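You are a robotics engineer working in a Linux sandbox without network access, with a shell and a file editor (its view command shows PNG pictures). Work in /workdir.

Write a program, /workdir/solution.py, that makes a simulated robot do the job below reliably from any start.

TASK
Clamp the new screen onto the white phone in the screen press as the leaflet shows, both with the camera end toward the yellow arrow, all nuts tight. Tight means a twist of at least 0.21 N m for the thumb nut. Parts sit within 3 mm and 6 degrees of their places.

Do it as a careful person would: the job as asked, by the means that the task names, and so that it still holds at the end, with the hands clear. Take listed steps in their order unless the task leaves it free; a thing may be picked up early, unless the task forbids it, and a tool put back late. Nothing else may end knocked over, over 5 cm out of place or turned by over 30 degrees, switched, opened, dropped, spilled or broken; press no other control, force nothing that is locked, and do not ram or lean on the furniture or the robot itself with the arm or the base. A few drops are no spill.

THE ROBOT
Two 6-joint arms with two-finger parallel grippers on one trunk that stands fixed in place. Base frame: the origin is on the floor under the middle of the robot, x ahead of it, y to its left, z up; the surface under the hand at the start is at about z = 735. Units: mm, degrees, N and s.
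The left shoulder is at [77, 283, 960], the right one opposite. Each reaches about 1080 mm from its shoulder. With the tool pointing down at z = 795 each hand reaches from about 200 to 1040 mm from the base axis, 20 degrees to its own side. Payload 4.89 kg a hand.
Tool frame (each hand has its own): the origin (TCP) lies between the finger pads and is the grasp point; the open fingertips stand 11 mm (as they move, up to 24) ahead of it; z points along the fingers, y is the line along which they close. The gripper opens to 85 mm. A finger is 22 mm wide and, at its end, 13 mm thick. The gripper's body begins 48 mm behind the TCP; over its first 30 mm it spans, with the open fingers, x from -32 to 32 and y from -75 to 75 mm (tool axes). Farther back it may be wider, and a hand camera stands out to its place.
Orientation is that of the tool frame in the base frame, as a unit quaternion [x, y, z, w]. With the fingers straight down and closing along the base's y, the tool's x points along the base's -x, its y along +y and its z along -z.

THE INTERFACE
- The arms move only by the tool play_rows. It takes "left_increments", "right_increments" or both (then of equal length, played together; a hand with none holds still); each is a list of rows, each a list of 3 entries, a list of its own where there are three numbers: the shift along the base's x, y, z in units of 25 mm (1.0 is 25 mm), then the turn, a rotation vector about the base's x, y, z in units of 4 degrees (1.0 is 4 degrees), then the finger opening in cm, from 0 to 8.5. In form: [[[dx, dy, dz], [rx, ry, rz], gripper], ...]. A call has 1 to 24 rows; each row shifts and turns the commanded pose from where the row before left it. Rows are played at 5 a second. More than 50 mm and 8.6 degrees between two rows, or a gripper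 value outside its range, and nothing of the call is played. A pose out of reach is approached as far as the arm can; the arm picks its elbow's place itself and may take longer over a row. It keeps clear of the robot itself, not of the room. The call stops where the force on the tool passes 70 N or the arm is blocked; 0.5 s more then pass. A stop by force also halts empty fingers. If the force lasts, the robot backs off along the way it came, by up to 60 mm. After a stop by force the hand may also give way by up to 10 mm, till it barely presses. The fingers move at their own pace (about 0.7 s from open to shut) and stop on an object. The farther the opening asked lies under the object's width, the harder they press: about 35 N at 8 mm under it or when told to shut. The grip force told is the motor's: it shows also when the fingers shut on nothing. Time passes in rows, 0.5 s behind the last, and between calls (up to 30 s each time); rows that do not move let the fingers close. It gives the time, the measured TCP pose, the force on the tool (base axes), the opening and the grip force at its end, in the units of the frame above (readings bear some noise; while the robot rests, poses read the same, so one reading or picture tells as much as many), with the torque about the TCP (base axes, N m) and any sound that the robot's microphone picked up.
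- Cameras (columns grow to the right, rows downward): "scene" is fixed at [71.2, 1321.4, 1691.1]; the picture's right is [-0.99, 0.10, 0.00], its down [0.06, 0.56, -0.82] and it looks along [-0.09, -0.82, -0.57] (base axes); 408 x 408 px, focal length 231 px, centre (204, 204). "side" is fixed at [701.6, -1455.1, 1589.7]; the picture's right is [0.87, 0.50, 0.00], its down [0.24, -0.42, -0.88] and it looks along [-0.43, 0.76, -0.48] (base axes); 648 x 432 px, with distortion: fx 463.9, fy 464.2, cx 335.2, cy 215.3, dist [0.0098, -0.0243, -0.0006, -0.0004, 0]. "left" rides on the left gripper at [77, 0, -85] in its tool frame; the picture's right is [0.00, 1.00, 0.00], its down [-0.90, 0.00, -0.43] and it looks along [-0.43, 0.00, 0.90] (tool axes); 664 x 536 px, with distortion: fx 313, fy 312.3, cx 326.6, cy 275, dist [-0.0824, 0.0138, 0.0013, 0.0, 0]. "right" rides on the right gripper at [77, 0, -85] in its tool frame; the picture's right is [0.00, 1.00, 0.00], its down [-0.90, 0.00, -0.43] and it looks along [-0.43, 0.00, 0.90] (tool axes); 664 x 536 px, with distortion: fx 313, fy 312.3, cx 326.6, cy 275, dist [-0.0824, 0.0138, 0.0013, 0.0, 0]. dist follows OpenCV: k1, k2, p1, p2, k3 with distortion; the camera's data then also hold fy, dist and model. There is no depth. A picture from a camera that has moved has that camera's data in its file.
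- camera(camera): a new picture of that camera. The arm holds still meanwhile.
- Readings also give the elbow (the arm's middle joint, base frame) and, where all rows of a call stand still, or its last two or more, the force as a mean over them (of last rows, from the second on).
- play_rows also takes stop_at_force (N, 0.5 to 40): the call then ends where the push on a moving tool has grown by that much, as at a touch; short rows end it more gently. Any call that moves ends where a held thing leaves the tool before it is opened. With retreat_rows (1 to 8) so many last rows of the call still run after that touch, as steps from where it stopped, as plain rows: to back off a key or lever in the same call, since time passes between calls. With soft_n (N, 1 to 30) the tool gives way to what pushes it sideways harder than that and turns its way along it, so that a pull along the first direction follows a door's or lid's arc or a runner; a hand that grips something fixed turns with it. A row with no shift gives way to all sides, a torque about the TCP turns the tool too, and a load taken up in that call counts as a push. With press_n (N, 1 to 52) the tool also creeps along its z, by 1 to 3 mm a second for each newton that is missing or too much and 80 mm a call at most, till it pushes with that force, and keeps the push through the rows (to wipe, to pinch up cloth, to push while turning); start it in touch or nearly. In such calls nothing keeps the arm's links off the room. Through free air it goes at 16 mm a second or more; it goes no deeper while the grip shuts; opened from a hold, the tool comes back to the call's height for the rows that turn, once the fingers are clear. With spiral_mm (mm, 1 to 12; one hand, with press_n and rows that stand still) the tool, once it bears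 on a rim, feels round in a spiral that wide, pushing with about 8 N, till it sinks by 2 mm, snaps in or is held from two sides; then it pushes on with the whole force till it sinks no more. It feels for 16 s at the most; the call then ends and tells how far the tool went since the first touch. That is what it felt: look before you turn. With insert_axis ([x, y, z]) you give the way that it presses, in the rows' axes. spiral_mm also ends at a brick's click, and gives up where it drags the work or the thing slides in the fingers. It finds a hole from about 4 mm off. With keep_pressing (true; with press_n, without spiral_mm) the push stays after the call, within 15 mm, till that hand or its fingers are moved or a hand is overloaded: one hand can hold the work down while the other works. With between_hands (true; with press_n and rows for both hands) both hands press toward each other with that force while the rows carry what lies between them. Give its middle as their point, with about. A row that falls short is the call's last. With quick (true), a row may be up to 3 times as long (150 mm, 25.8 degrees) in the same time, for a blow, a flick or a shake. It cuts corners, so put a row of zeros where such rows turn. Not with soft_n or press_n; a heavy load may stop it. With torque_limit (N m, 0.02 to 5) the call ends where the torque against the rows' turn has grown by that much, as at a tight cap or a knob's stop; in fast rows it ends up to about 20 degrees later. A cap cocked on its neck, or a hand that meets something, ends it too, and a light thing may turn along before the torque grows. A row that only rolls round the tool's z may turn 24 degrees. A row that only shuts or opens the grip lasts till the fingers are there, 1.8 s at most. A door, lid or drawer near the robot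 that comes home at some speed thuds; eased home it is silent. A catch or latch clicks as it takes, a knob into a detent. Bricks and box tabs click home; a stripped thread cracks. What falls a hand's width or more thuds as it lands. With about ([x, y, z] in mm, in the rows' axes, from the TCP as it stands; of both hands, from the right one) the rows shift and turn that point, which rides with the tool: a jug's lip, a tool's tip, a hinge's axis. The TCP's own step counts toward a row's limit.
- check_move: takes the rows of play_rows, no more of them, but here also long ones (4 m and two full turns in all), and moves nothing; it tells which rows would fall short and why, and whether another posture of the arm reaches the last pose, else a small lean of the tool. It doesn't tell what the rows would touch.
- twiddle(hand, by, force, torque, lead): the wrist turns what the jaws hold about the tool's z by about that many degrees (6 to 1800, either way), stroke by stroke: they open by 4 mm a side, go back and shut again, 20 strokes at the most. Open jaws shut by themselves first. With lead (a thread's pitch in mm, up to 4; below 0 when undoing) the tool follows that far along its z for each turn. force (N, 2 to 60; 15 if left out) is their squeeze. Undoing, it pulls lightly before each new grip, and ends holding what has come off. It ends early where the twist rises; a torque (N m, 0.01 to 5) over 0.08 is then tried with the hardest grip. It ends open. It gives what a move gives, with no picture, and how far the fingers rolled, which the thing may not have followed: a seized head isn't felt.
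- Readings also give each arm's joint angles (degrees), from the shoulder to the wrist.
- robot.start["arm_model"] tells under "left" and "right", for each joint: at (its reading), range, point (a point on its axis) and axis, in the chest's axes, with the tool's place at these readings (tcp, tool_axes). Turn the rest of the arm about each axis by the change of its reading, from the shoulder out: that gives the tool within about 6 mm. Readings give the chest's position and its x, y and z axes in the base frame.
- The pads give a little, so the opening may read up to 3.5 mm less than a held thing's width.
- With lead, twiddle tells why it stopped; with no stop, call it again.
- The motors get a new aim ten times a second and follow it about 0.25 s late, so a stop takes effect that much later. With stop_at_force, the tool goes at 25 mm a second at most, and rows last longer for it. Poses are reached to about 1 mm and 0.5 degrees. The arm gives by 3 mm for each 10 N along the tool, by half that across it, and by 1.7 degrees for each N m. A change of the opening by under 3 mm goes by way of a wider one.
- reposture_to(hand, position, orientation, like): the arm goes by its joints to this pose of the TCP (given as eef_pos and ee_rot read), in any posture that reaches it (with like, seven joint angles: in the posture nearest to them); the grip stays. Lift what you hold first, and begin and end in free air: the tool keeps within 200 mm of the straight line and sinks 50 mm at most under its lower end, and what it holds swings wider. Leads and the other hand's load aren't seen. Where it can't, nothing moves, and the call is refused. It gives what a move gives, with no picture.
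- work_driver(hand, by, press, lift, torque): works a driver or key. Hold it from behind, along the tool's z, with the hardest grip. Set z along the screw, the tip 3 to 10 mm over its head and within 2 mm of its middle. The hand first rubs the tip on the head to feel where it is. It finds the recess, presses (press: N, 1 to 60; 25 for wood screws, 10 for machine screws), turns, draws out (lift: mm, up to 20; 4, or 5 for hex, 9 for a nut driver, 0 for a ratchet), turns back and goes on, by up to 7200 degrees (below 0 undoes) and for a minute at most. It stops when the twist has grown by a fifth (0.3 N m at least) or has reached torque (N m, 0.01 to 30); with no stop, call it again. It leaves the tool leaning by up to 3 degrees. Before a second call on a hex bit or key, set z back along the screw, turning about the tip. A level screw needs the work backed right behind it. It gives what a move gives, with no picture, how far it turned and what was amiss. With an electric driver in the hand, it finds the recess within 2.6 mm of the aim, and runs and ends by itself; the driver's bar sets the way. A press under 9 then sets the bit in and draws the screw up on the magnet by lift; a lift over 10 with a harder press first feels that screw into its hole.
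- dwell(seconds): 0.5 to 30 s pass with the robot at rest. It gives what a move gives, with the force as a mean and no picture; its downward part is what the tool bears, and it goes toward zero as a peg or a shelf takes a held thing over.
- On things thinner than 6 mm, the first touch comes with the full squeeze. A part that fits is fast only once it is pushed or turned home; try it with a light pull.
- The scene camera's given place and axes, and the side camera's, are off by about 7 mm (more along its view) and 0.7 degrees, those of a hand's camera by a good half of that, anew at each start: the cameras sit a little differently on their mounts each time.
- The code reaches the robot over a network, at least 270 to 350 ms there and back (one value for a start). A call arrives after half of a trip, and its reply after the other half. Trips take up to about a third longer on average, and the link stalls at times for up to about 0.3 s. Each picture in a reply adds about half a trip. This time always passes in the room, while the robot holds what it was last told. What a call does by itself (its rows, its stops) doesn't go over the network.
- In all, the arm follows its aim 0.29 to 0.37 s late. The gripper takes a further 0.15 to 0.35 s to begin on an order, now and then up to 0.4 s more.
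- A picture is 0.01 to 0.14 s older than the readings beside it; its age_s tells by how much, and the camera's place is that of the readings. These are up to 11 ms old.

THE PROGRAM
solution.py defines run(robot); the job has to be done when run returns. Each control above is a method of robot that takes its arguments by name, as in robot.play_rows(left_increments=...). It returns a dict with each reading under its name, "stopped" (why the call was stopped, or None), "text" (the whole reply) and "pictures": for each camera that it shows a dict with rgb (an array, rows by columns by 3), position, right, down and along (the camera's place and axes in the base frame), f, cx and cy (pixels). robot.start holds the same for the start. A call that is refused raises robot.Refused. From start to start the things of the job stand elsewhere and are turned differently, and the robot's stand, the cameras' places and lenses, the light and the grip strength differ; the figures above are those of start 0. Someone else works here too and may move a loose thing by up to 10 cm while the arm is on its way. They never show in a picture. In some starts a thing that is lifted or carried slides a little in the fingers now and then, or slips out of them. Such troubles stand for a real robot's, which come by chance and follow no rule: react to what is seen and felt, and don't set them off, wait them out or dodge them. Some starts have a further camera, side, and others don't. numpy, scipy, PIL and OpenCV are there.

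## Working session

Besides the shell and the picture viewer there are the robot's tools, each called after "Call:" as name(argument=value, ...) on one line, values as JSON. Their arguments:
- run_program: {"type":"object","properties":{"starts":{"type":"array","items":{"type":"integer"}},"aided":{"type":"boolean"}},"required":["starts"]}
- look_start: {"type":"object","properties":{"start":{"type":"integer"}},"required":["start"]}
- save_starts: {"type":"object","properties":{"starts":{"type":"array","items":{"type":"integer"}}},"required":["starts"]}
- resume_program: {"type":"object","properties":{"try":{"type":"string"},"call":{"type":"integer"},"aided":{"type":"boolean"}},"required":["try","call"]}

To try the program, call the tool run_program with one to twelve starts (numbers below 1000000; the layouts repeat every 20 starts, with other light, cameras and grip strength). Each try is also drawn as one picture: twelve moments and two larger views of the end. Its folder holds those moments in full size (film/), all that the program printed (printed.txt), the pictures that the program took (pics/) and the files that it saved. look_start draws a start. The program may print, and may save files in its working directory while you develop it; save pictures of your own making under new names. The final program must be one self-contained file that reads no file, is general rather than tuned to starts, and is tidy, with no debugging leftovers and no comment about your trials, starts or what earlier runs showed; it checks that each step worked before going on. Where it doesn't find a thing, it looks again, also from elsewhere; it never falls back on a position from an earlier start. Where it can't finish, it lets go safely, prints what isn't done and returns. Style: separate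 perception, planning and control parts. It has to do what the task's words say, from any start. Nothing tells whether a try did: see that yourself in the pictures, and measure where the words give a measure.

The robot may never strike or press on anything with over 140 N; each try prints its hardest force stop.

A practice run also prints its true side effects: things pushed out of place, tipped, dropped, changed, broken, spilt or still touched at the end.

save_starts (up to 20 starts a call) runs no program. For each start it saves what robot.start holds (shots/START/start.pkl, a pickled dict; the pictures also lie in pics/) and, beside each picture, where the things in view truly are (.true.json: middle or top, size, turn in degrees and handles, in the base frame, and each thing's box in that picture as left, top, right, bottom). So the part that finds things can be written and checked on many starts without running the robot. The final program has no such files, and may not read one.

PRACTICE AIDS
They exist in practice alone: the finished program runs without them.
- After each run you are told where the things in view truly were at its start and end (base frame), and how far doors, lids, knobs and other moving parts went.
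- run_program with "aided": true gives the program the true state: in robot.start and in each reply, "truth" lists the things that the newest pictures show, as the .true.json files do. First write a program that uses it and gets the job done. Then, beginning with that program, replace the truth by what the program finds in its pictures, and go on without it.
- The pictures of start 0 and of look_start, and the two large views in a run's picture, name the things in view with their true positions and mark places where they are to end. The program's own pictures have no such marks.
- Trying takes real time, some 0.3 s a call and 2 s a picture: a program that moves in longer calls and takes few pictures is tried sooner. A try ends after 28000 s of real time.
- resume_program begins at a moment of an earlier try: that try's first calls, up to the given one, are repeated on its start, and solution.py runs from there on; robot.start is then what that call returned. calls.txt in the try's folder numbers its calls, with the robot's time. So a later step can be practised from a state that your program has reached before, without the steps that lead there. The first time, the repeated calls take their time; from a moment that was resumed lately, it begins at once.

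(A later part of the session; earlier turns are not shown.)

```bash
cd /workdir; cat dev/src/50_plan.py dev/src/60_control.py
```

```text
# =============================================================================
# Planning: seats, viewpoints, grasps, free spots and paths
# =============================================================================

HOVER_HEIGHT = 122.0        # of the TCP over the mat; the empty hand clears the press there
CLUTTER_HEIGHT = 85.0       # allowed for whatever stands around the mat


def seats():
    """The places of all parts in the press's frame, in the leaflet's order."""
    places = {BAR: [(36, 0, 90), (-36, 0, 90)], BUFFER: [(*stud, 0) for stud in STUDS]}
    places[NUT] = places[BUFFER]
    heights = np.cumsum([kind.height for kind in PARTS])
    return [Thing(kind, Pose.level(x, y, height, yaw))
            for kind, height in zip(PARTS, heights) for x, y, yaw in places.get(kind, [(0, 0, 0)])]


def alike_poses(thing):
    """All poses in which the thing would look and fit the same."""
    return [thing.pose.nudged([0, 0, 0, 0, 0, angle]) for angle in range(0, 360, thing.kind.symmetry)]


def viewpoint(target, heading, pitch, distance):
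    """The tool pose at which the clear part of the hand camera's picture is centred on a target."""
    axes = downward(heading, pitch)
    return Pose(axes, target - axes @ (distance * CLEAR_SIGHT + CAMERA_PLACE))


def survey_viewpoints(mat, round_number):
    """For each quarter of the mat a list of tool poses, the best first; later rounds look from elsewhere."""
    frame = Pose.level(*mat.p, wrap(mat.yaw, 180))
    shift = 25 * ((round_number + 1) % 3 - 1)
    return [[viewpoint(frame.apply([x + shift, y, 0]), heading + shift, pitch, 310)
             for pitch in (10, 0, -12, -24, 22) for heading in (0, 40, -40)]
            for x, y in [(-75, -125), (-75, 125), (110, 125), (110, -125)]]


def press_viewpoints(press):
    """Three lists of tool poses that look at the press from different sides."""
    return [[viewpoint(press.p + 10 * UP, heading + swing, pitch + lean, distance)
             for lean in (0, -12, 12) for swing in (0, 30, -30)]
            for heading, pitch, distance in [(-80, -20, 240), (0, 12, 220), (80, -20, 240)]]


class Terrain:
    """How high everything on the bench stands, less the thing that is to be lifted."""

    def __init__(self, bench, without=None):
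        self.bench, self.grid = bench, bench.grid
        self.on_mat = self.grid.cover(MAT.body(bench.mat))
        self.heights = bench.level - MAT.height * ~self.on_mat
        for thing in bench.ribs() + bench.press_parts() + bench.stack() + bench.loose:
            if not (without and thing.kind is without.kind and coincide(thing, without)):
                cells = self.grid.cover(thing.body(0.8))
                tops = np.minimum(thing.top_at(self.grid.points[cells]), thing.body()[:, 2].max())
                if without and thing in bench.loose and bench.lies_on(without, thing):
                    tops = np.clip(without.top_at(self.grid.points[cells]) - without.kind.height, tops - 2, tops)
                self.heights[cells] = np.maximum(self.heights[cells], tops)
        clutter = cv2.dilate(bench.clutter.astype(np.uint8), self.grid.disc(6))
        self.depth_in_clutter = self.grid.step * cv2.distanceTransform(clutter, cv2.DIST_L2, 3)

    def room_under(self, points):
        return (points[:, 2] - lookup(self.grid.cells(points), self.heights)).min()

    def intrusion(self, points):
        """How far points reach in among the things around the mat, whose heights are not known."""
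        low = points[points[:, 2] < self.bench.level + CLUTTER_HEIGHT]
        return min(lookup(self.grid.cells(low), self.depth_in_clutter).max(initial=0), 25.0)

    def share_on_unexplained(self, points):
        strange = lookup(self.grid.cells(points[points[:, 2] < self.bench.level + 15]), self.bench.unexplained)
        return strange.sum() / max(len(strange), 1)

    def highest_near(self, point, radius):
        near = np.linalg.norm(self.grid.points[..., :2] - point[:2], axis=-1) < radius
        return self.heights[near].max(initial=self.bench.level + CLUTTER_HEIGHT * self.bench.clutter[near].any())


class Grasp:
    """One way to take a thing from above; `pose` is the tool's once the fingers have closed."""

    GAP_COSTS = {6.0: 0.0, 4.0: 1.5, 2.5: 4.0}

    def __init__(self, thing, terrain, angle, offset, roll, gap):
        """The tool is turned by `angle`, shifted along the thing by `offset` and rolled against it by `roll`."""
        kind = thing.kind
        self.thing, self.opening = thing, kind.width + 2 * gap
        self.suits_press = kind not in LAYERS or abs(offset) <= 12       # the fingers go between the studs
        self.swing = tip_reach(kind.width) - tip_reach(self.opening)
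        self.face = thing.pose if thing.pose.tilt > 2.5 else thing.pose.levelled()
        middle = self.face.nudged([offset, 0, -kind.height / 2, roll, 0, 0])
        lower_edge = kind.height / 2 - kind.width / 2 * np.sin(np.radians(abs(roll)))
        self.level_with_top = middle.nudged([0, 0, lower_edge, 0, 0, angle]) @ Pose(POINTING_DOWN)
        wanted = max(kind.height - 0.5, 3.5)
        hand = self.level_with_top.advanced(wanted).apply(swept_by_hand(kind.width, self.opening))
        self.depth = wanted + min(0.0, terrain.room_under(hand) - 0.3)
        self.holds = self.depth > min(0.5 * kind.height, 4.5)
        self.pose = self.level_with_top.advanced(self.depth - tip_reach(kind.width))
        failures = terrain.bench.failures_at(thing)
        repeats = sum(np.linalg.norm(self.pose.p - tried.p) < 7 and abs(wrap(self.pose.yaw - tried.yaw, 180)) < 20
                      for tried in failures)
        self.cost = (10 * (1 - min(self.depth, kind.height) / kind.height) + self.GAP_COSTS[gap]
                     + 0.1 * abs(offset) + 0.3 * abs(roll) + 15 * max(0.0, 0.85 - thing.quality)
                     + (0.25 + 0.75 * len(failures)) * terrain.intrusion(hand)
                     + 12 * terrain.share_on_unexplained(hand) + 4 * repeats)

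    def held(self):
        """The thing as it will sit in the tool's frame."""
        return Thing(self.thing.kind, self.pose.inverse() @ self.face)

    def hover(self, level):
        height = max(level + HOVER_HEIGHT, self.thing.pose.p[2] + 60)
        return Pose(downward(self.pose.heading), (*self.pose.p[:2], height))

    def standoff(self):
        """The pose with the fingertips a little above the thing."""
        return self.pose.advanced(-self.depth - 6)


def grasps_of(thing, bench):
    """All grasps of a thing that leave its neighbours alone; after a failure, leaning ones too."""
    terrain, kind = Terrain(bench, thing), thing.kind
    angles = range(0, 360, min(kind.symmetry, 180))
    offsets = [0] if kind.is_round else range(-36, 37, 4)
    slant = np.degrees(np.arcsin(thing.pose.R[2, 1]))
    rolls = [0.0]
    if kind in LAYERS and abs(slant) > 2.5:
        rolls += np.clip([-slant / 2, -slant], -15, 15).tolist()
    if not kind.is_round and bench.failures_at(thing):
        rolls += [-12.0, -8.0, -4.0, 4.0, 8.0, 12.0]
    grasps = []
    for angle, offset in itertools.product(angles, offsets):
        options = [Grasp(thing, terrain, angle, offset, roll, gap) for roll in rolls for gap in Grasp.GAP_COSTS]
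        grasps += sorted((grasp for grasp in options if grasp.holds), key=lambda grasp: grasp.cost)[:1]
    return grasps


def laid_flat(held):
    """A held thing's pose in the tool frame once it is let go and its sideways slant has fallen flat."""
    normal = held.pose.R[:, 2]
    roll = np.arctan2(normal[1], -normal[2])
    middle = held.pose.advanced(-held.kind.height / 2).p + held.kind.width / 2 * abs(np.sin(roll)) * UP
    return Pose(turn([-np.degrees(roll), 0, 0]) @ held.pose.R, middle).advanced(held.kind.height / 2)


def tool_poses_for(held, place):
    """The tool poses that put a held thing in a place."""
    return [pose @ laid_flat(held).inverse() for pose in alike_poses(place)]


def hand_clears(pose, kind, bench):
    """Whether the hand, holding a part and then letting go, stays clear of the studs and guides."""
    hand = swept_by_hand(kind.width, kind.width + 9)
    return Terrain(bench).room_under(pose.advanced(tip_reach(kind.width)).apply(hand[hand[:, 2] < -12])) > 0


def best_grasp(arm, things, bench, seat=None):
    """The best grasp that the arm can make of any of the things, with a seat in mind if one is given."""
    def cost(grasp):
        return grasp.cost + arm.effort(grasp.pose) + 8 * (seat is not None and not grasp.suits_press)

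    def gets_to_seat(grasp):
        return any(arm.reaches(goal) and arm.reaches(goal.raised(70)) for goal in tool_poses_for(grasp.held(), seat))

    for grasp in sorted((grasp for thing in things for grasp in grasps_of(thing, bench)), key=cost):
        if arm.reaches(grasp.pose) and (seat is None or gets_to_seat(grasp)):
            if arm.can_follow(*arm.way_to(grasp.hover(bench.level)), grasp.pose):
                return grasp
    return None


def uppermost(things, bench):
    """The things themselves, or what lies on top of them."""
    for _ in range(3):
        things = [upper for thing in things for upper in bench.covers(thing) or [thing]]
    return things


def obstacles_to(kind, bench):
    """What to move so that a part of the kind can be taken, in order of promise."""
    def strange_area_around(thing):
        return bench.unexplained[bench.grid.cover(thing.body(20))].sum()

    parts = bench.of_kind(kind)
    if not parts:
        return uppermost(sorted((thing for thing in bench.loose if thing.kind in LAYERS),
                                key=strange_area_around, reverse=True), bench)
    crowding = [(max(part.overlap(other, 25)[0] for part in parts), other) for other in bench.loose]
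    neighbours = [other for area, other in sorted(crowding, key=lambda pair: -pair[0]) if area > 0]
    return uppermost(parts + neighbours, bench)


def next_pick(seat, arms, bench, moved):
    """Arm and grasp for the seat's part, else for something in its way; `moved` lists the kinds that
    were laid aside already. The last value tells whether the grasp leads straight into the seat."""
    parts = bench.of_kind(seat.kind)
    choices = [([part for part in parts if not bench.covers(part)], seat)]
    choices += [([thing], None) for thing in obstacles_to(seat.kind, bench)
                if moved.count(thing.kind) < thing.kind.count + bool(parts)]
    for (things, goal), arm in itertools.product(choices, arms):
        grasp = best_grasp(arm, things, bench, goal)
        if grasp:
            return arm, grasp, goal is not None and grasp.suits_press
    return None, None, False


def free_spots(kind, origin, bench):
    """Places on the mat with room for a thing and the fingers, away from where it lay; best first."""
    terrain, grid = Terrain(bench), bench.grid
    crowded = (terrain.heights > bench.level + 1) | bench.unexplained | ~terrain.on_mat
    crowded = (crowded | grid.cover(kind.body(origin, 5))).astype(np.float32)
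    for rib in bench.ribs():
        crowded[grid.cover(rib.body(1))] *= 0.5
    way = np.linalg.norm(grid.points[..., :2] - (origin.p[:2] + bench.mat.p[:2]) / 2, axis=-1)
    spots = []
    for yaw in [0] if kind.is_round else range(0, 180, 15):
        window = Grid(grid.frame, (180, 180), grid.step)
        frame = grid.frame.nudged([0, 0, 0, 0, 0, yaw])
        kernel = window.cover(kind.body(frame, 6)) + 0.3 * window.cover(
            frame.apply(lifted(rounded_box(40, kind.width + 50, 0), 0)))
        cost = cv2.filter2D(crowded, -1, kernel.astype(np.float32)) + 0.1 * way
        best = np.unravel_index(cost.argmin(), cost.shape)
        spots.append((cost[best], Pose(frame.R, (*grid.points[best][:2], bench.level + kind.height))))
    return [pose for _, pose in sorted(spots, key=lambda pair: pair[0])]


def carrying_path(straight, hang, terrain):
    """A straight path raised in one arch over all that stands near it; `hang` is the load's reach below the TCP."""
    heights = np.array([terrain.highest_near(pose.p, 95) + hang + 10 for pose in straight])
    heights[[0, -1]] = np.maximum(heights[[0, -1]], [straight[0].p[2], straight[-1].p[2]])
    heights = np.minimum(np.maximum.accumulate(heights), np.maximum.accumulate(heights[::-1])[::-1])
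    for k in range(len(heights) - 2, 0, -1):
        heights[k] = max(heights[k], heights[k + 1] - 15)
    return [pose.at_height(height) for pose, height in zip(straight, heights)]


# =============================================================================
# Control: one arm
# =============================================================================

class Setback(Exception):
    """A step did not work as planned."""


class Chain:
    """Kinematics of one arm, to judge reach and to unwind the wrist the right way round."""

    def __init__(self, model, chest):
        self.rest = np.array(model["at"], float)
        self.limits = np.array(model["range"], float)
        self.axes = np.array(model["axis"], float) @ chest.R.T
        self.points = chest.apply(model["point"])
        self.tool = chest @ Pose(np.array(model["tool_axes"]).T, model["tcp"])
        self.moving = self.limits[:, 1] > self.limits[:, 0]

    def forward(self, joints):
        """The tool's pose and its Jacobian (mm and degrees for each degree)."""
        link, axes, points = Pose(), [], []
        for axis, point, angle in zip(self.axes, self.points, joints - self.rest):
            axes.append(link.R @ axis)
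            points.append(link.apply(point))
            rotation = turn(axis * angle)
            link = link @ Pose(rotation, point - rotation @ point)
        tool = link @ self.tool
        return tool, np.c_[np.radians(np.cross(axes, tool.p - np.array(points))), axes].T

    def solve(self, goal, margin=4.0):
        """Joint angles for the goal in the starting posture, or None if it is out of reach."""
        joints = self.rest.copy()
        joints[-1] += self.axes[-1, 2] * wrap(goal.yaw - self.tool.yaw)
        for _ in range(40):
            tool, jacobian = self.forward(joints)
            miss = np.r_[goal.p - tool.p, turn_vector(goal.R @ tool.R.T)]
            if np.abs(miss).max() < 0.5:
                joints[-1] = wrap(joints[-1])
                room = np.minimum(joints - self.limits[:, 0], self.limits[:, 1] - joints)
                return joints if room[self.moving].min() > margin else None
            step = np.linalg.solve(jacobian.T @ jacobian + 0.01 * np.eye(len(joints)), jacobian.T @ miss)
            joints = joints + step / max(1.0, np.abs(step).max() / 15)
        return None

    def spin(self, joints_from, joints_to):
        """The turn about the vertical that the first and the last joint make together."""
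        change = joints_to - joints_from
        return change[0] * self.axes[0, 2] + change[-1] * self.axes[-1, 2]


class Arm:
    """Moves one hand and keeps track of its commanded pose and of what it holds."""

    ROWS_PER_CALL = 24

    def __init__(self, robot, side):
        self.robot, self.side = robot, side
        start = robot.start
        self.read(start)
        self.aim = self.pose
        self.asked_opening = min(self.opening, FULL_OPENING)
        self.held = None        # posed in the tool frame
        self.parked = False
        chest = Pose(np.array(start["chest axes"]).T, start["chest position"])
        self.chain = Chain(start["arm_model"][side], chest)
        self.mount = Mount(start["pictures"][side], self.pose)

    def read(self, reply):
        side = self.side
        self.reply = reply
        self.pose = Pose(Rotation.from_quat(reply[side + "_ee_rot"]).as_matrix(), reply[side + "_eef_pos"])
        self.force = np.array(reply[side + "_contact_force"], float)
        self.opening = float(reply[side + "_grip_width"])
        self.squeeze = float(reply[side + "_gripper_force"])
        self.joints = np.array(reply[side + "_joint angles"], float)

    def view_of(self, picture):
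        return View(picture, self.pose, self.opening, self.mount)

    def look(self):
        reply = self.robot.camera(camera=self.side)
        return self.view_of(reply["pictures"][self.side])

    def load(self):
        """The held thing in the base frame."""
        return Thing(self.held.kind, self.pose @ self.held.pose)

    def grips(self, kind):
        return self.opening > self.asked_opening + 3 and -4 < self.opening - kind.width < 3

    def reaches(self, pose):
        return self.chain.solve(pose) is not None

    def is_near(self, pose):
        return np.linalg.norm((pose.p - self.aim.p)[:2]) < 25 and abs(wrap(pose.yaw - self.aim.yaw)) < 25

    def effort(self, pose):
        """A cost for a pose that is far away or winds the wrist up."""
        outward = pose.p - self.chain.points[0]
        wrist = wrap(pose.heading - np.degrees(np.arctan2(outward[1], outward[0])))
        return (wrist / 120) ** 2 + np.linalg.norm(pose.p - self.aim.p) / 500 - 1.5 * self.is_near(pose)

    def waypoints(self, goals, step=40.0, angle=8.0):
        """Poses along straight lines through the goals, with the wrist turning the way it can."""
        poses, joints = [self.aim], self.joints
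        for goal in goals:
            start = poses[-1]
            spin = wrap(goal.yaw - start.yaw)
            solved = self.chain.solve(goal, margin=-10)
            if solved is not None:
                spin += 360 * round((self.chain.spin(joints, solved) - spin) / 360)
                joints = solved
            lean = turn_vector(turn(-spin * UP) @ goal.R @ start.R.T)
            count = np.ceil(max(np.linalg.norm(goal.p - start.p) / step, (abs(spin) + np.linalg.norm(lean)) / angle, 1))
            poses += [Pose(turn(share * spin * UP) @ turn(share * lean) @ start.R, start.p + share * (goal.p - start.p))
                      for share in np.arange(1, count + 1) / count]
        return poses

    def rows(self, poses):
        return [[((b.p - a.p) / 25).tolist(), (turn_vector(b.R @ a.R.T) / 4).tolist(), self.asked_opening / 10]
                for a, b in zip(poses, poses[1:])]

    def can_follow(self, *goals):
        """Whether the robot itself finds the way through the goals in reach and clear of its body."""
        if self.parked:
            return True
        rows = self.rows(self.waypoints(goals, 150, 45))[:self.ROWS_PER_CALL]
        return not any("fall short" in key for key in self.robot.check_move(**{self.side + "_increments": rows}))

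    def play(self, poses, **options):
        """Pass through the poses, one a row; tells whether all rows ran."""
        rows = self.rows(poses)
        for first in range(0, len(rows), self.ROWS_PER_CALL):
            chunk = {self.side + "_increments": rows[first:first + self.ROWS_PER_CALL]}
            self.read(self.robot.play_rows(**chunk, **options))
            self.aim = self.pose if self.reply["stopped"] else poses[-1]
            if self.held and not self.grips(self.held.kind):
                kind, self.held, self.aim = self.held.kind, None, self.pose
                raise Setback(f"the {kind.name} slipped out of the fingers")
            if self.reply["stopped"]:
                return False
        return True

    def move(self, *goals, step=40.0):
        """Go through the goals in free air, `step` mm a row."""
        poses = self.waypoints(goals, step)
        for _ in range(3):
            if not self.play(poses + poses[-1:]):
                raise Setback(f"the {self.side} arm was stopped: {self.reply['stopped']}")
            distance, angle = self.aim.gap_to(self.pose)
            if distance < 10 and angle < 4:
                return self.trim()
            poses = [self.aim] * 3
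        self.aim = self.pose
        raise Setback(f"the {self.side} arm fell short of its goal")

    def trim(self):
        """Take half of the motors' standing error into the aim, so that the next move makes it good."""
        if np.linalg.norm(self.force) < 2.5:
            half_turn = turn(turn_vector(self.aim.R.T @ self.pose.R) / 2)
            self.aim = Pose(self.aim.R @ half_turn, (self.aim.p + self.pose.p) / 2)

    def way_to(self, goal):
        """The corners of a way that keeps to the higher of its two ends."""
        height = max(self.aim.p[2], goal.p[2])
        return self.aim.at_height(height), goal.at_height(height), goal

    def settle(self, goal, tolerance=0.45):
        """Come to rest at the goal as exactly as the motors allow; the height may be off twice as far."""
        for _ in range(6):
            if np.linalg.norm((self.pose.p - goal.p) * [1, 1, 0.5]) < tolerance and goal.gap_to(self.pose)[1] < 0.8:
                break
            self.move(goal, step=10)

    def feel(self, goal, force, step=2.0):
        """Go slowly toward the goal until something is touched; tells whether it was."""
        touched = not self.play(self.waypoints([goal], step), stop_at_force=force)
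        self.trim()
        return touched

    def feel_for_hole(self):
        self.play([self.aim] * 5, press_n=10, spiral_mm=3)
        self.aim = self.pose

    def grip(self, opening):
        self.asked_opening = opening
        self.play([self.aim] * 4)

    def twiddle(self, angle, torque):
        """Turn a nut down its thread; gives how far the fingers rolled and why they stopped, if they did."""
        reply = self.robot.twiddle(hand=self.side, by=angle, lead=THREAD_PITCH, torque=torque)
        self.read(reply)
        self.aim, self.held = self.pose, None
        self.asked_opening = min(self.opening, FULL_OPENING)
        return abs(float(reply["fingers rolled"])), reply["stopped"]
```

```bash
cd /workdir; cat dev/src/70_job.py; cat dev/devlib.py dev/show.py
```

```text
# =============================================================================
# Control: looking, handling and the job itself
# =============================================================================

TABLE_HEIGHT = 735.0        # a first guess; the press's measured height replaces it
HIGH = 1060.0               # a height of the TCP that clears all on the table
FALL_HEIGHTS = (28.0, 42.0, 56.0, 70.0)


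class Scout:
    """Takes a hand's camera around and keeps the bench up to date."""

    def __init__(self, robot, arms):
        self.rounds = 0
        self.bench = Bench(self.locate_mat(robot, arms))

    @staticmethod
    def locate_mat(robot, arms):
        pictures = robot.start["pictures"]
        views = [View(pictures["scene"])] + [arm.view_of(pictures[arm.side]) for arm in arms]
        for arm, heading in itertools.product(arms, (0, 60, -60, 0)):
            mat = find_mat(views, TABLE_HEIGHT + MAT.height)
            if mat:
                return mat
            arm.move(Pose(downward(heading), arm.aim.p))
            views.append(arm.look())
        raise Setback("the mat with the press is not to be seen")

    @staticmethod
    def look_from(arm, choices):
        """A view from the first reachable pose of each list."""
        views = []
        for poses in choices:
            pose = next((pose for pose in poses if arm.reaches(pose) and arm.can_follow(*arm.way_to(pose))), None)
            if pose:
                arm.move(*arm.way_to(pose))
                views.append(arm.look())
        return views

    def survey(self, arm, heights=()):
        """Look the whole mat over, and the press from three sides."""
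        bench = self.bench
        for _ in range(4):
            views = self.look_from(arm, survey_viewpoints(bench.mat, self.rounds))
            self.rounds += 1
            if not bench.find_press(views):
                bench.lay_mat(find_mat(views, bench.level) or bench.mat)
                continue
            views += self.look_from(arm, press_viewpoints(bench.press))
            if bench.measure_press(views) if arm.mount.calibrated else bench.calibrate(arm.mount, views):
                bench.measure_mat(views)
                bench.loose = [thing for thing in bench.loose if thing.quality > 0.8]
                bench.update(views, heights)
                return
        raise Setback("the press is not to be seen")

    def glance(self, arm):
        """Bring what the camera sees from here up to date."""
        view, bench = arm.look(), self.bench
        if share_in_sight(Thing(PRESS, bench.press), view) > 0.7 and not bench.measure_press([view]):
            raise Setback("the press is not where it was")
        bench.update([view])

    def check_seat(self, arm, seat):
        """Look down on a seat; gives the part in it."""
        view = arm.look()
        part = self.bench.placed(seat).body(0.5)
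        seen = self.bench.measure_press([view], [part]) and self.bench.seen_in(seat, [view])
        if not seen:
            raise Setback(f"the {seat.kind.name} is not seen in its place")
        return seen


class Handler:
    """What one arm does with the parts."""

    def __init__(self, arm, bench):
        self.arm, self.bench = arm, bench

    def hover(self, grasp):
        self.arm.asked_opening = grasp.opening
        self.arm.move(*self.arm.way_to(grasp.hover(self.bench.level)))

    def rise(self):
        """Straight up, slowly at first, until the hand clears the press."""
        arm, height = self.arm, self.bench.level + HOVER_HEIGHT
        if arm.aim.p[2] < height + 20:
            steps = [arm.aim.raised(6), arm.aim.raised(12), arm.aim.raised(24)]
            arm.move(*steps, arm.aim.at_height(max(height, arm.aim.p[2] + 45)))

    def reach_down(self, grasp):
        """Put the open fingers on both sides of the thing; for a shallow hold, feel for what it lies on."""
        arm, name, shallow = self.arm, grasp.thing.kind.name, grasp.depth < 3.6
        if arm.asked_opening != grasp.opening:
            arm.grip(grasp.opening)
        arm.move(grasp.standoff().at_height(arm.aim.p[2]))
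        if arm.feel(grasp.standoff(), 5, step=4):
            raise Setback(f"the hand met something on its way down to the {name}")
        arm.settle(grasp.standoff(), 0.7)
        if arm.feel(grasp.pose.advanced(grasp.swing + 1.5 if shallow else 0), 4):
            depth = (grasp.level_with_top.inverse() @ arm.pose).p[2] + tip_reach(grasp.opening)
            if depth < min(0.4 * grasp.depth, grasp.depth - 2):
                raise Setback(f"the fingers did not get down beside the {name}")
            arm.move(arm.pose.advanced((1.0 if shallow else -0.2) - grasp.swing))
        elif abs((grasp.pose.inverse() @ arm.pose).p[2]) > 0.8:
            arm.move(grasp.pose)

    def pick(self, grasp):
        arm, kind = self.arm, grasp.thing.kind
        self.bench.failed_grasps.append((grasp.thing, grasp.pose))      # until it has worked
        self.reach_down(grasp)
        arm.grip(kind.width - 9)
        if not arm.grips(kind):
            raise Setback(f"the fingers did not close on the {kind.name}")
        arm.held = grasp.held()
        arm.held.pose.p = (arm.pose.inverse() @ grasp.face).p * [1, 0, 1]
        if all(arm.feel(grasp.pose.raised(10), 12, step=4) for _ in range(2)):
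            arm.held = None
            raise Setback(f"the {kind.name} does not come up")
        self.bench.loose.remove(grasp.thing)
        self.bench.failed_grasps.pop()

    def carry(self, goals, rise):
        """Take the held thing to at least `rise` above the best of the tool poses; gives that pose."""
        arm, terrain = self.arm, Terrain(self.bench)
        for goal in sorted(goals, key=arm.effort):
            above = goal.raised(rise)
            if arm.reaches(goal) and arm.reaches(above):
                hang = max(pose.p[2] - arm.held.kind.body(pose @ arm.held.pose)[:, 2].min() for pose in (arm.aim, goal))
                hang = max(hang, tip_reach(arm.opening)) + 0.05 * arm.held.kind.length      # a long part may droop
                path = carrying_path(arm.waypoints([above], 35), hang, terrain)
                if arm.can_follow(*path[::4], goal):
                    arm.move(*path)
                    return goal
        return None

    def release(self):
        arm = self.arm
        width, arm.held = arm.held.kind.width, None
        arm.grip(width + 9)
        self.rise()

    def set_aside(self, origin, rise=18.0):
        """Lay the held thing down on a free spot of the mat, away from `origin`."""
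        arm, bench, kind = self.arm, self.bench, self.arm.held.kind
        for _ in range(3):
            for spot in free_spots(kind, origin, bench):
                places = [Thing(kind, spot), Thing(kind, spot.nudged(HALF_TURN))]
                goal = self.carry([goal for place in places for goal in tool_poses_for(arm.held, place)], rise)
                if goal:
                    break
            else:
                break
            if not arm.feel(goal.raised(12), 4, step=4):
                arm.feel(goal.raised(-4), 4)
                bench.loose.append(Thing(kind, arm.load().pose, MIN_QUALITY))
                return self.release()
            bench.unexplained |= bench.grid.cover(kind.body(spot, 20))
            self.rise()
        raise Setback(f"there is no room to lay the {kind.name} down")

    def lay_down_here(self):
        """Lower the held thing onto whatever is below it, and let go."""
        self.arm.feel(self.arm.aim.at_height(self.bench.level), 4, step=4)
        self.release()

    def aim_at(self, seat):
        """Measure the held part and the press in one picture; gives the tool pose that seats the part."""
        arm, bench, kind = self.arm, self.bench, seat.kind
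        view = arm.look()
        spread = (4, 1, 1, 1, 2, 3) if kind.is_round else (5, 1.5, 4, 4, 5, 2)
        seen = fit_pose(kind, arm.load().pose, [view], spread, WIDE[1:])
        if seen.quality < 0.7:
            seen = max(seen, fit_pose(kind, arm.load().pose, [view], LOOSE, (16, 11) + WIDE), key=lambda t: t.quality)
        if seen.quality < 0.55:
            raise Setback(f"the {kind.name} is not seen in the fingers")
        arm.held = Thing(kind, arm.pose.inverse() @ seen.pose)
        if not bench.measure_press([view], [seen.body(1)]):
            raise Setback("the press is not where it was")
        goal = min(tool_poses_for(arm.held, bench.placed(seat)), key=lambda pose: pose.gap_to(arm.pose)[1])
        if goal.tilt < 2:
            goal = Pose(downward(goal.heading), goal.p)
            goal = goal.shifted(bench.placed(seat).pose.p - goal.apply(laid_flat(arm.held).p))
        if not hand_clears(goal, kind, bench):
            raise Setback(f"the {kind.name} sits too far askew in the fingers")
        return goal

    def push_home(self, goal, enough):
        """Lower the held part until at most `enough` is left, or as far as it goes; gives what is left."""
        arm = self.arm
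        for _ in range(4):
            before = arm.pose.p[2]
            arm.feel(arm.aim.at_height(goal.p[2] - 2.5), 10)
            left = arm.pose.p[2] - goal.p[2]
            if left < enough or before - arm.pose.p[2] < 1:
                break
        return left

    def insert(self, seat):
        """Bring the held part into its seat, a nut onto its thread; the fingers keep hold of it."""
        arm, kind = self.arm, seat.kind
        bottom = seat.pose.p[2] - kind.height
        entry = (GUIDE.height if kind in LAYERS else STUD.height) - bottom + 2
        home = THREAD_ENTRY if kind is NUT else 0.0
        if not self.carry(tool_poses_for(arm.held, self.bench.placed(seat)), STUD.height - bottom + 7):
            raise Setback(f"the {arm.side} arm cannot bring the {kind.name} to its place")
        goal = self.aim_at(seat)
        for attempt in range(3):
            if kind in LAYERS or attempt or goal.tilt > 2 or np.linalg.norm((goal.p - arm.pose.p)[:2]) > 4:
                arm.move(goal.at_height(max(arm.aim.p[2], goal.p[2] + entry + 2)), goal.raised(entry + 2), step=15)
                goal = self.aim_at(seat)
            arm.settle(goal.raised(entry))
            left = self.push_home(goal, home + 1.5)
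            if attempt and left > max(home + 2.5, entry - 6):
                arm.feel_for_hole()
                left = self.push_home(goal, home + 1.5)
            if left < home + 2.5:
                return
            arm.move(arm.aim.at_height(goal.p[2] + entry + 2), step=6)
        raise Setback(f"the {kind.name} does not go into its place")

    def screw(self, depth, torque):
        """Turn the nut between the fingers down by `depth`, or until it resists with the torque,
        and rise from it. Gives the angle turned if it resisted, else None."""
        wanted, turned, stopped = 360 * depth / THREAD_PITCH, 0.0, None
        while wanted - turned > 20 and not stopped:
            rolled, stopped = self.arm.twiddle(min(wanted - turned, 1800), torque)
            turned += rolled
            if "twist" not in (stopped or "") and (stopped or rolled < 1):
                raise Setback(f"the thumb nut could not be turned: {stopped}")
        self.rise()
        return turned if stopped else None


class Job:
    """The leaflet's steps in their order, each checked and, if need be, tried again."""

    ATTEMPTS = 7
    SNUG, TIGHT = 0.08, 0.3         # N m
    STAYED_PUT = 30.0               # the fingers may roll that far on a nut that is tight already

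    def __init__(self, robot):
        self.robot = robot
        self.arms = [Arm(robot, "right"), Arm(robot, "left")]      # the working one first
        self.seats = seats()
        self.tight = False
        self.scout = self.bench = None

    @property
    def arm(self):
        return self.arms[0]

    @property
    def hand(self):
        return Handler(self.arm, self.bench)

    def run(self):
        self.scout = Scout(self.robot, self.arms)
        self.bench = self.scout.bench
        if self.bench.mat.p[1] > 0:
            self.arms.reverse()
        self.park(self.arms[1])
        for seat in self.seats:
            self.persist(self.fit_nut if seat.kind is NUT else self.fit_part, seat)
        self.tighten_nuts()

    def left_undone(self):
        mounted = self.bench.mounted if self.bench else []
        steps = [f"fit the {seat.kind.name}" for seat in self.seats if seat not in mounted]
        return steps + ([] if self.tight else ["tighten the nuts"])

    def gateway(self):
        """A high pose over the mat, by which an arm comes and goes."""
        return Pose(downward(0), (min(self.bench.mat.p[0], 550), self.bench.mat.p[1], HIGH))

    def park(self, arm):
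        if arm is self.arm:
            arm.move(self.gateway().at_height(max(arm.aim.p[2], self.bench.level + HOVER_HEIGHT + 30)), self.gateway())
        arm.move(*arm.way_to(Pose(downward(0), (450, 560 * np.sign(arm.chain.points[0, 1]), HIGH + 20))))
        arm.parked = True

    def change_arms(self):
        self.park(self.arm)
        self.arms.reverse()
        self.arm.parked = False
        self.arm.move(self.gateway(), self.gateway().at_height(self.bench.level + HOVER_HEIGHT + 30))
        if not self.arm.mount.calibrated:
            self.scout.survey(self.arm)

    def persist(self, step, seat):
        """Do a step; after a setback, take stock and begin it anew."""
        for attempt in range(self.ATTEMPTS):
            try:
                if attempt:
                    self.take_stock(seat)
                return step(seat)
            except (Setback, self.robot.Refused) as setback:
                print(f"Setback with the {seat.kind.name}: {setback}")
        raise Setback(f"no success with the {seat.kind.name} in {self.ATTEMPTS} attempts")

    def get_clear(self):
        """Empty the hand and take it up from the bench."""
        arm = self.arm
        if arm.squeeze > 8 and not arm.held:
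            arm.grip(min(arm.opening + 9, FULL_OPENING))
        self.hand.rise()
        if arm.held:
            self.hand.set_aside(self.bench.press, rise=CLUTTER_HEIGHT)

    def take_stock(self, seat):
        """Get clear and look everything over; the part may have dropped into its seat, or anywhere."""
        bench = self.bench
        self.get_clear()
        self.arm.asked_opening = FULL_OPENING
        self.scout.survey(self.arm, FALL_HEIGHTS)
        if seat not in bench.mounted and bench.seen_in(seat, bench.views):
            bench.mount(seat)

    def fetch(self, seat):
        """Take the part for a seat in hand, first moving whatever is in its way."""
        bench, moved, surveyed, looked = self.bench, [], False, False
        for _ in range(20):
            if not bench.of_kind(seat.kind) and not surveyed:
                self.scout.survey(self.arm)
                surveyed = True
            arm, grasp, leads_to_seat = next_pick(bench.placed(seat), self.arms, bench, moved)
            if grasp is None:
                break
            if arm is not self.arm:
                self.change_arms()
            elif not (looked and arm.is_near(grasp.pose)):
                self.hand.hover(grasp)
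                self.scout.glance(arm)
                looked = True
            else:
                self.hand.pick(grasp)
                if leads_to_seat:
                    return
                self.hand.set_aside(grasp.thing.pose)
                self.scout.glance(arm)
                moved.append(grasp.thing.kind)
                surveyed = False
        raise Setback("it is not to be found within reach")

    def fit_part(self, seat):
        if seat not in self.bench.mounted:
            self.fetch(seat)
            self.hand.insert(seat)
            self.hand.release()
            self.scout.check_seat(self.arm, seat)
            self.bench.mount(seat)

    def fit_nut(self, seat):
        """Run a nut down until it nearly bears; any farther, it would lever up the bar's other end."""
        if seat not in self.bench.mounted:
            self.fetch(seat)
            self.hand.insert(seat)
            self.hand.screw(THREAD_ENTRY - 0.4, self.SNUG)
        else:
            self.hand.hover(self.grasp_on(self.bench.placed(seat)))
        for _ in range(3):
            nut = self.scout.check_seat(self.arm, seat)
            self.bench.mount(seat)
            height = nut.pose.p[2] - self.bench.placed(seat).pose.p[2]
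            if height < 2.2:
                return
            self.turn_nut(nut, min(height, THREAD_ENTRY) - 1, self.SNUG)
        raise Setback("it does not run down its thread")

    def grasp_on(self, nut):
        grasp = best_grasp(self.arm, [Thing(NUT, nut.pose.levelled())], self.bench)
        if grasp is None:
            raise Setback("the fingers have no room beside it")
        return grasp

    def turn_nut(self, nut, depth, torque):
        self.hand.reach_down(self.grasp_on(nut))
        return self.hand.screw(depth, torque)

    def tighten(self, seat):
        """Turn a mounted nut tight; gives the angle that took."""
        self.hand.hover(self.grasp_on(self.bench.placed(seat)))
        turned = self.turn_nut(self.scout.check_seat(self.arm, seat), 3.0, self.TIGHT)
        if turned is None:
            raise Setback("it does not draw tight")
        return turned

    def tighten_nuts(self):
        """Go round crosswise until no nut gives any more, since each one eases its neighbours."""
        nuts = [seat for seat in self.seats if seat.kind is NUT]
        for _ in range(3):
            if max([self.persist(self.tighten, seat) for seat in nuts]) < self.STAYED_PUT:
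                break
        self.tight = True

    def withdraw(self):
        """Leave the bench with empty hands."""
        try:
            self.get_clear()
        except Setback:
            if self.arm.held:
                self.hand.lay_down_here()
        self.park(self.arm)


def run(robot):
    job = Job(robot)
    try:
        job.run()
    except (Setback, robot.Refused) as setback:
        print(f"Stopped: {setback}. Not done: {', '.join(job.left_undone())}.")
    else:
        print("The screen is clamped onto the phone and all four nuts are tight.")
    if job.bench:
        try:
            job.withdraw()
        except (Setback, robot.Refused) as setback:
            print(f"The hand could not be drawn back: {setback}.")
import glob,pickle,json,sys,time
for _f in sorted(glob.glob('/workdir/dev/src/[1-9]*.py')): exec(compile(open(_f).read(),_f,'exec'))
np.set_printoptions(precision=2,suppress=True,linewidth=170)
def loadv(f,mounts):
    o=pickle.load(open(f,'rb'));h=list(o['pictures'])[0];p=o['pictures'][h]
    tool=Pose(Rotation.from_quat(o[h+'_ee_rot']).as_matrix(),o[h+'_eef_pos'])
    if h not in mounts: mounts[h]=Mount(p,tool)
    v=View(p,tool,o[h+'_grip_width'],mounts[h]);v.o=o;v.name=f.split('/')[-1];return v
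def ps(p): return f"({p.p[0]:.1f},{p.p[1]:.1f},{p.p[2]:.1f}) yaw {p.yaw:.1f} tilt {p.tilt:.1f}"
def draw(v,items=(),k=1,crop=None,mask=True):
    im=np.clip(v.image[:,:,::-1],0,255).astype(np.uint8).copy()
    im=cv2.resize(im,None,fx=k,fy=k,interpolation=cv2.INTER_CUBIC)
    if mask:
        cs,_=cv2.findContours(cv2.resize(v.free,None,fx=k,fy=k,interpolation=cv2.INTER_NEAREST),cv2.RETR_LIST,cv2.CHAIN_APPROX_NONE);cv2.drawContours(im,cs,-1,(255,0,255),1)
    for kind,pose in items:
        for a in v.project(pose.apply(kind.edges[:,:3])): cv2.circle(im,tuple(np.round((a+.5)*k-.5).astype(int)),1,(0,255,0),-1)
    if crop: im=im[int(crop[1]*k):int(crop[3]*k),int(crop[0]*k):int(crop[2]*k)]
    return im
def grid(L,n):
    L=list(L)
    while len(L)%n:L.append(np.zeros_like(L[0]))
    return np.vstack([np.hstack(L[i:i+n]) for i in range(0,len(L),n)])
NAMES={'screen press base':PRESS,'red rubber bed':BED,'white phone body':PHONE,'new screen':SCREEN,'yellow rubber pad':PAD,'pressure plate':PLATE,'cross bar':BAR,'rubber buffer':BUFFER,'thumb nut':NUT}
def truth_pose(t):
    k=NAMES[t['name']];c=t['centre']
    return k,Pose.level(c[0],c[1],751 if k is PRESS else c[2]+k.height/2,t['yaw']+90)
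def loadrun(d,cal=True):
    m={};V=[loadv(f,m) for f in sorted(glob.glob(d+'/v*.pkl'))];T=[]
    for v in V:
        for t in v.o['truth']:
            if t['name'] in NAMES and not any(u['name']==t['name'] and np.linalg.norm(np.subtract(u['centre'],t['centre']))<5 for u in T):T.append(t)
    T=[truth_pose(t) for t in T];press=[p for k,p in T if k is PRESS][0]
    if cal:press=fit_pose(PRESS,press,V[4:7],(20,20,10,.01,.01,10),(14,10)+WIDE,mount=V[0].mount).pose
    return V,T,press
RUNS=sorted(glob.glob('/workdir/runs/00[89]_*'))
from devlib import *
KINDS={k.name:k for k in PARTS}
def lv(run,n):
    m={};v=loadv(f'/workdir/runs/{run}/v{n:03d}.pkl',m);v.mount.values=v.o['mount'];v.press=Pose(*v.o['press']) if v.o.get('press') else None
    h=v.o.get('held');v.held=Thing(KINDS[h[0]],v.tool@Pose(h[1],h[2])) if h else None
    return v
if __name__=='__main__':
    ims=[]
    for a in sys.argv[1:]:
        r,ns=a.split(':');r=glob.glob(f'/workdir/runs/{r.replace("_","_start")}')[0].split('/')[-1]
        for n in ns.split(','):
            im=draw(lv(r,int(n)),mask=False);cv2.putText(im,f'{r} {n}',(5,525),0,.7,(0,255,255),2);ims.append(im)
    im=grid(ims,min(3,len(ims)));k=min(1,1400/im.shape[1]);cv2.imwrite('/tmp/a.png',cv2.resize(im,None,fx=k,fy=k,interpolation=cv2.INTER_AREA))
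```

```bash
cd /workdir/runs; ls 012_start106 | head -20; grep -v "settle" 012_start106/log.txt | cut -c1-330 | head -150
```

```text
calls.txt
film
film.png
log.txt
pics
printed.txt
solution.py
v001.pkl
v002.pkl
v003.pkl
v004.pkl
v005.pkl
v006.pkl
v007.pkl
v008.pkl
v009.pkl
v010.pkl
v011.pkl
v012.pkl
v013.pkl
== fit_part red bed #1 t=0.0
  survey right pic7 press (368.8,-75.2,751.0) y2.8 t0.0 mount [ 0.46  0.79 -4.98  0.27 -0.05 -0.25] unexpl 2121
      yellow (417.5,-224.5,745.5) y2.0 t3.9 q0.99; pressu (556.1,-266.5,751.4) y80.6 t7.3 q0.99; screen (328.2,92.9,747.1) y30.2 t0.4 q0.98; thumb  (314.9,-220.1,751.0) y-7.3 t1.5 q0.97; thumb  (259.2,-271.3,751.0) y2.3 t1.4 q0.94; phone (540.3,-105.0,750.5) y-5.1 t0.3 q0.94; buffer (231.1,65.0,749.0) y0.1 t0.9 q0.94; red be (49
  hover pic8 red bed (497.8,98.6,746.7) y169.9 t5.9 h-10
    glance pic8 n=13
  grasp red bed (497.2,98.7,746.7) y169.8 t5.9 q0.89 h-10 held[ 4.    0.   14.96] tilt6 open70 depth4.5 cost1.4
  [down dz=[ 0.08 -0.08  0.02]] #30 t=62.3 (500.8,99.4,761.7) y169.7 t5.8 F[-1.1  0.2  0.3] w=70.3 g=0.0  
  [picked] #32 t=66.7 (500.8,99.3,772.2) y169.7 t5.7 F[ 0.9  0.2 -0.6] w=57.9 g=20.7  
  aim pic9 held [ 4.04  0.13 13.18] d[ 0.22 -0.13  1.98][6.26 0.36 0.01] q[0.92, 0.94] dpress [0.02 0.14 0.  ]
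  aim pic10 held [ 4.05 -0.05 13.17] d[ 0.01  0.18 -0.  ][-0.45  0.08 -0.07] q[0.89, 0.83] dpress [ 0.03 -0.09 -0.  ]
  [pushed [-0.12 -0.07 -0.82]] #39 t=79.3 (372.8,-74.7,771.3) y-177.1 t0.3 F[-1.7 -1.3  6.7] w=57.9 g=20.4  
  seat pic11 q1.00 (0.4,-0.1,-0.2) y0.1 t0.0
== fit_part phone #42 t=84.0
  hover pic12 phone (539.8,-104.3,750.5) y-5.0 t0.3 h-5
    glance pic12 n=12
  grasp phone (540.2,-105.1,750.4) y-5.0 t0.2 q1.00 h-5 held[ 0.    0.   13.96] tilt0 open70 depth5.5 cost0.8
  [down dz=[-0.64 -0.36 -0.3 ]] #49 t=98.6 (540.8,-105.5,764.7) y174.8 t0.4 F[-0.3 -0.4  0.9] w=70.0 g=0.0  
  [picked] #51 t=102.5 (540.1,-104.5,774.4) y175.0 t0.3 F[-0.2 -0.1 -0.9] w=58.1 g=17.7  
  aim pic13 held [ 0.45  0.02 14.62] d[ 0.14  0.02 -0.26][-0.18 -0.07  0.01] q[0.92, 0.92] dpress [0.02 0.12 0.  ]
  aim pic14 held [ 0.16  0.03 14.69] d[ 0.29  0.01 -0.07][-0.02  0.3   0.04] q[0.93, 0.84] dpress [ 0.18 -0.04  0.  ]
  [pushed [ 0.04  0.24 -0.42]] #58 t=114.5 (369.2,-74.9,776.4) y-177.0 t0.3 F[-0.8 -1.2  7.4] w=58.1 g=17.7  
  seat pic15 q0.97 (-0.0,0.2,0.4) y0.2 t0.1
== fit_part screen #61 t=119.2
  hover pic16 screen (328.2,92.9,747.1) y30.2 t0.4 h30
    glance pic16 n=11
  grasp screen (328.1,93.0,747.1) y30.2 t0.4 q1.00 h30 held[ 0.    0.   15.96] tilt0 open70 depth3.5 cost5.4
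  [  touch4 left 2.8] #70 t=137.1 (328.6,92.6,761.3) y-149.8 t0.4 F[-0.1  0.4 -0.1] w=70.3 g=0.1 stopped in row 8 (right hand): the force on the tool changed 
  [down dz=[ 0.42 -0.22  0.  ]] #71 t=138.5 (327.8,92.6,763.1) y-149.8 t0.4 F[-0.5 -0.9  0. ] w=70.3 g=0.0  
  [picked] #73 t=143.1 (328.7,93.9,773.1) y-149.7 t0.2 F[0.9 0.1 0.3] w=57.7 g=20.1  
!! SETBACK #75 pic16 q[0.28, 0.25, 0.31, 0.19] the screen slipped out of the fingers
  [TAKE STOCK] #75 t=145.8 (345.7,19.9,846.9) y-161.7 t0.6 F[ 0.5  0.5 -0.7] w=46.9 g=0.0 stopped in row 7 (right hand): the held thing left the tool; the commanded pose is now the measured one 
  survey right pic23 press (368.8,-75.2,751.0) y2.8 t0.0 mount [ 0.46  0.79 -4.98  0.27 -0.05 -0.25] unexpl 1559
      screen (348.5,41.3,743.7) y11.3 t10.4 q1.00; pressu (556.2,-266.5,751.4) y80.8 t7.4 q1.00; yellow (417.5,-224.6,745.4) y2.0 t3.9 q0.98; thumb  (259.1,-271.6,751.0) y2.4 t1.6 q0.94; buffer (231.1,65.0,749.0) y0.1 t0.9 q0.91; cross  (291.9,119.9,745.0) y0.1 t1.4 q0.91; thumb  (339.0,-339.3,751.0) y-7.8 t2.0 q0.91; buffer (22
  hover pic24 screen (348.5,41.3,743.7) y11.3 t10.4 h11
    glance pic24 n=12
  grasp screen (348.4,41.3,743.8) y11.3 t10.4 q1.00 h11 held[-0.   -0.18 13.01] tilt0 open70 depth1.2 cost11.5
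  [  touch4 left 8.7] #104 t=205.7 (348.1,42.1,760.9) y-168.4 t0.2 F[ 0.6 -0.4  2.3] w=70.5 g=0.1 stopped in row 4 (right hand): the force on the tool changed 
!! SETBACK #104 pic24 q[0.24, 0.22, 0.19, 0.3] the fingers did not get down beside the screen
  [TAKE STOCK] #104 t=205.7 (348.1,42.1,760.9) y-168.4 t0.2 F[ 0.6 -0.4  2.3] w=70.5 g=0.1 stopped in row 4 (right hand): the force on the tool changed 
  survey right pic31 press (368.8,-75.1,751.0) y2.8 t0.0 mount [ 0.46  0.79 -4.98  0.27 -0.05 -0.25] unexpl 1649
      pressu (556.4,-266.6,751.4) y80.6 t7.4 q1.00; screen (348.8,41.1,743.8) y10.9 t10.4 q1.00; yellow (417.6,-224.5,745.4) y2.0 t3.9 q0.99; cross  (292.0,119.5,745.0) y0.2 t1.4 q0.94; buffer (231.0,65.1,749.0) y0.1 t0.9 q0.93; buffer (228.0,-17.2,749.0) y0.1 t1.3 q0.92; thumb  (493.0,10.6,751.0) y1.8 t1.9 q0.91; thumb  (315.1,
  hover pic32 screen (348.8,41.1,743.8) y10.9 t10.4 h11
    glance pic32 n=13
!! SETBACK #129 pic32 q[0.19, 0.24, 0.18, 0.2] it is not to be found within reach
  [TAKE STOCK] #129 t=256.9 (360.1,42.9,858.9) y-169.0 t0.2 F[ 0.1 -0.4 -0.4] w=70.4 g=0.0  
  survey right pic39 press (368.8,-75.1,751.0) y2.8 t0.0 mount [ 0.46  0.79 -4.98  0.27 -0.05 -0.25] unexpl 1687
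      screen (348.7,41.0,743.8) y10.9 t10.3 q1.00; yellow (417.5,-224.5,745.3) y2.0 t3.9 q0.99; pressu (556.1,-266.5,751.4) y80.6 t7.4 q0.99; cross  (292.1,119.5,745.0) y0.2 t1.4 q0.95; thumb  (314.9,-219.6,751.0) y-7.3 t1.5 q0.93; thumb  (493.0,10.6,751.0) y2.0 t1.9 q0.91; buffer (228.0,-17.3,749.0) y0.1 t1.3 q0.89; buffer (231
  hover pic40 screen (348.7,41.0,743.8) y10.9 t10.3 h11
    glance pic40 n=13
!! SETBACK #154 pic40 q[0.21, 0.21, 0.19, 0.19] it is not to be found within reach
  [TAKE STOCK] #154 t=329.3 (355.7,43.2,859.4) y-168.7 t0.0 F[-0.5  1.1 -0.4] w=70.5 g=0.0  
  survey right pic47 press (368.8,-75.2,751.0) y2.8 t0.0 mount [ 0.46  0.79 -4.98  0.27 -0.05 -0.25] unexpl 1606
      pressu (556.1,-266.4,751.4) y80.7 t7.4 q1.00; screen (348.7,41.0,743.8) y10.9 t10.3 q1.00; yellow (417.5,-224.6,745.3) y2.1 t3.8 q0.99; thumb  (315.0,-219.7,751.0) y-7.4 t1.5 q0.93; thumb  (259.7,-270.9,751.0) y2.4 t1.6 q0.93; cross  (292.1,119.4,745.0) y0.2 t1.4 q0.92; thumb  (339.4,-339.1,751.0) y-7.8 t2.0 q0.92; buffer 
  hover pic48 screen (348.7,41.0,743.8) y10.9 t10.3 h11
    glance pic48 n=13
!! SETBACK #179 pic48 q[0.24, 0.24, 0.15, 0.36] it is not to be found within reach
  [TAKE STOCK] #179 t=397.9 (356.7,41.9,858.2) y-168.9 t0.3 F[ 0.6  0.  -0.3] w=70.3 g=0.1  
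  survey right pic55 press (368.7,-75.0,751.0) y2.8 t0.0 mount [ 0.46  0.79 -4.98  0.27 -0.05 -0.25] unexpl 1638
      pressu (556.4,-266.6,751.4) y80.6 t7.4 q1.00; screen (348.6,41.0,743.9) y10.9 t10.3 q0.99; yellow (417.6,-224.4,745.3) y2.0 t3.9 q0.99; thumb  (259.4,-270.7,751.0) y2.4 t1.6 q0.94; cross  (292.0,119.5,745.0) y0.2 t1.4 q0.93; buffer (227.9,-17.3,749.0) y0.1 t1.3 q0.92; thumb  (493.0,10.7,751.0) y2.7 t1.9 q0.92; thumb  (314.
  hover pic56 screen (348.6,41.0,743.9) y10.9 t10.3 h11
    glance pic56 n=13
!! SETBACK #204 pic56 q[0.19, 0.18, 0.21, 0.14] it is not to be found within reach
  [TAKE STOCK] #204 t=464.9 (355.9,42.1,859.2) y-169.2 t0.3 F[-0.3 -0.8 -0.2] w=70.3 g=0.0  
  survey right pic63 press (368.8,-75.1,751.0) y2.8 t0.0 mount [ 0.46  0.79 -4.98  0.27 -0.05 -0.25] unexpl 1651
      screen (348.7,40.9,743.9) y10.9 t10.3 q1.00; pressu (556.2,-266.5,751.4) y80.6 t7.4 q1.00; yellow (417.6,-224.6,745.3) y2.0 t3.9 q1.00; cross  (292.1,119.5,745.0) y0.2 t1.4 q0.95; thumb  (493.0,10.6,751.0) y3.1 t1.9 q0.93; buffer (231.2,65.1,749.0) y0.1 t0.9 q0.93; buffer (228.0,-17.3,749.0) y0.1 t1.3 q0.92; thumb  (339.4,
  hover pic64 screen (348.7,40.9,743.9) y10.9 t10.3 h11
    glance pic64 n=13
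!! SETBACK #229 pic64 q[0.26, 0.24, 0.11, 0.22] it is not to be found within reach
!! SETBACK #229 pic64 q[0.26, 0.24, 0.11, 0.22] no success with the screen in 7 attempts
END 232 64 557.7
```

```bash
cd /workdir/dev; python show.py 012_106:16,24,18,21,22,23
```

```text
(no output)
```

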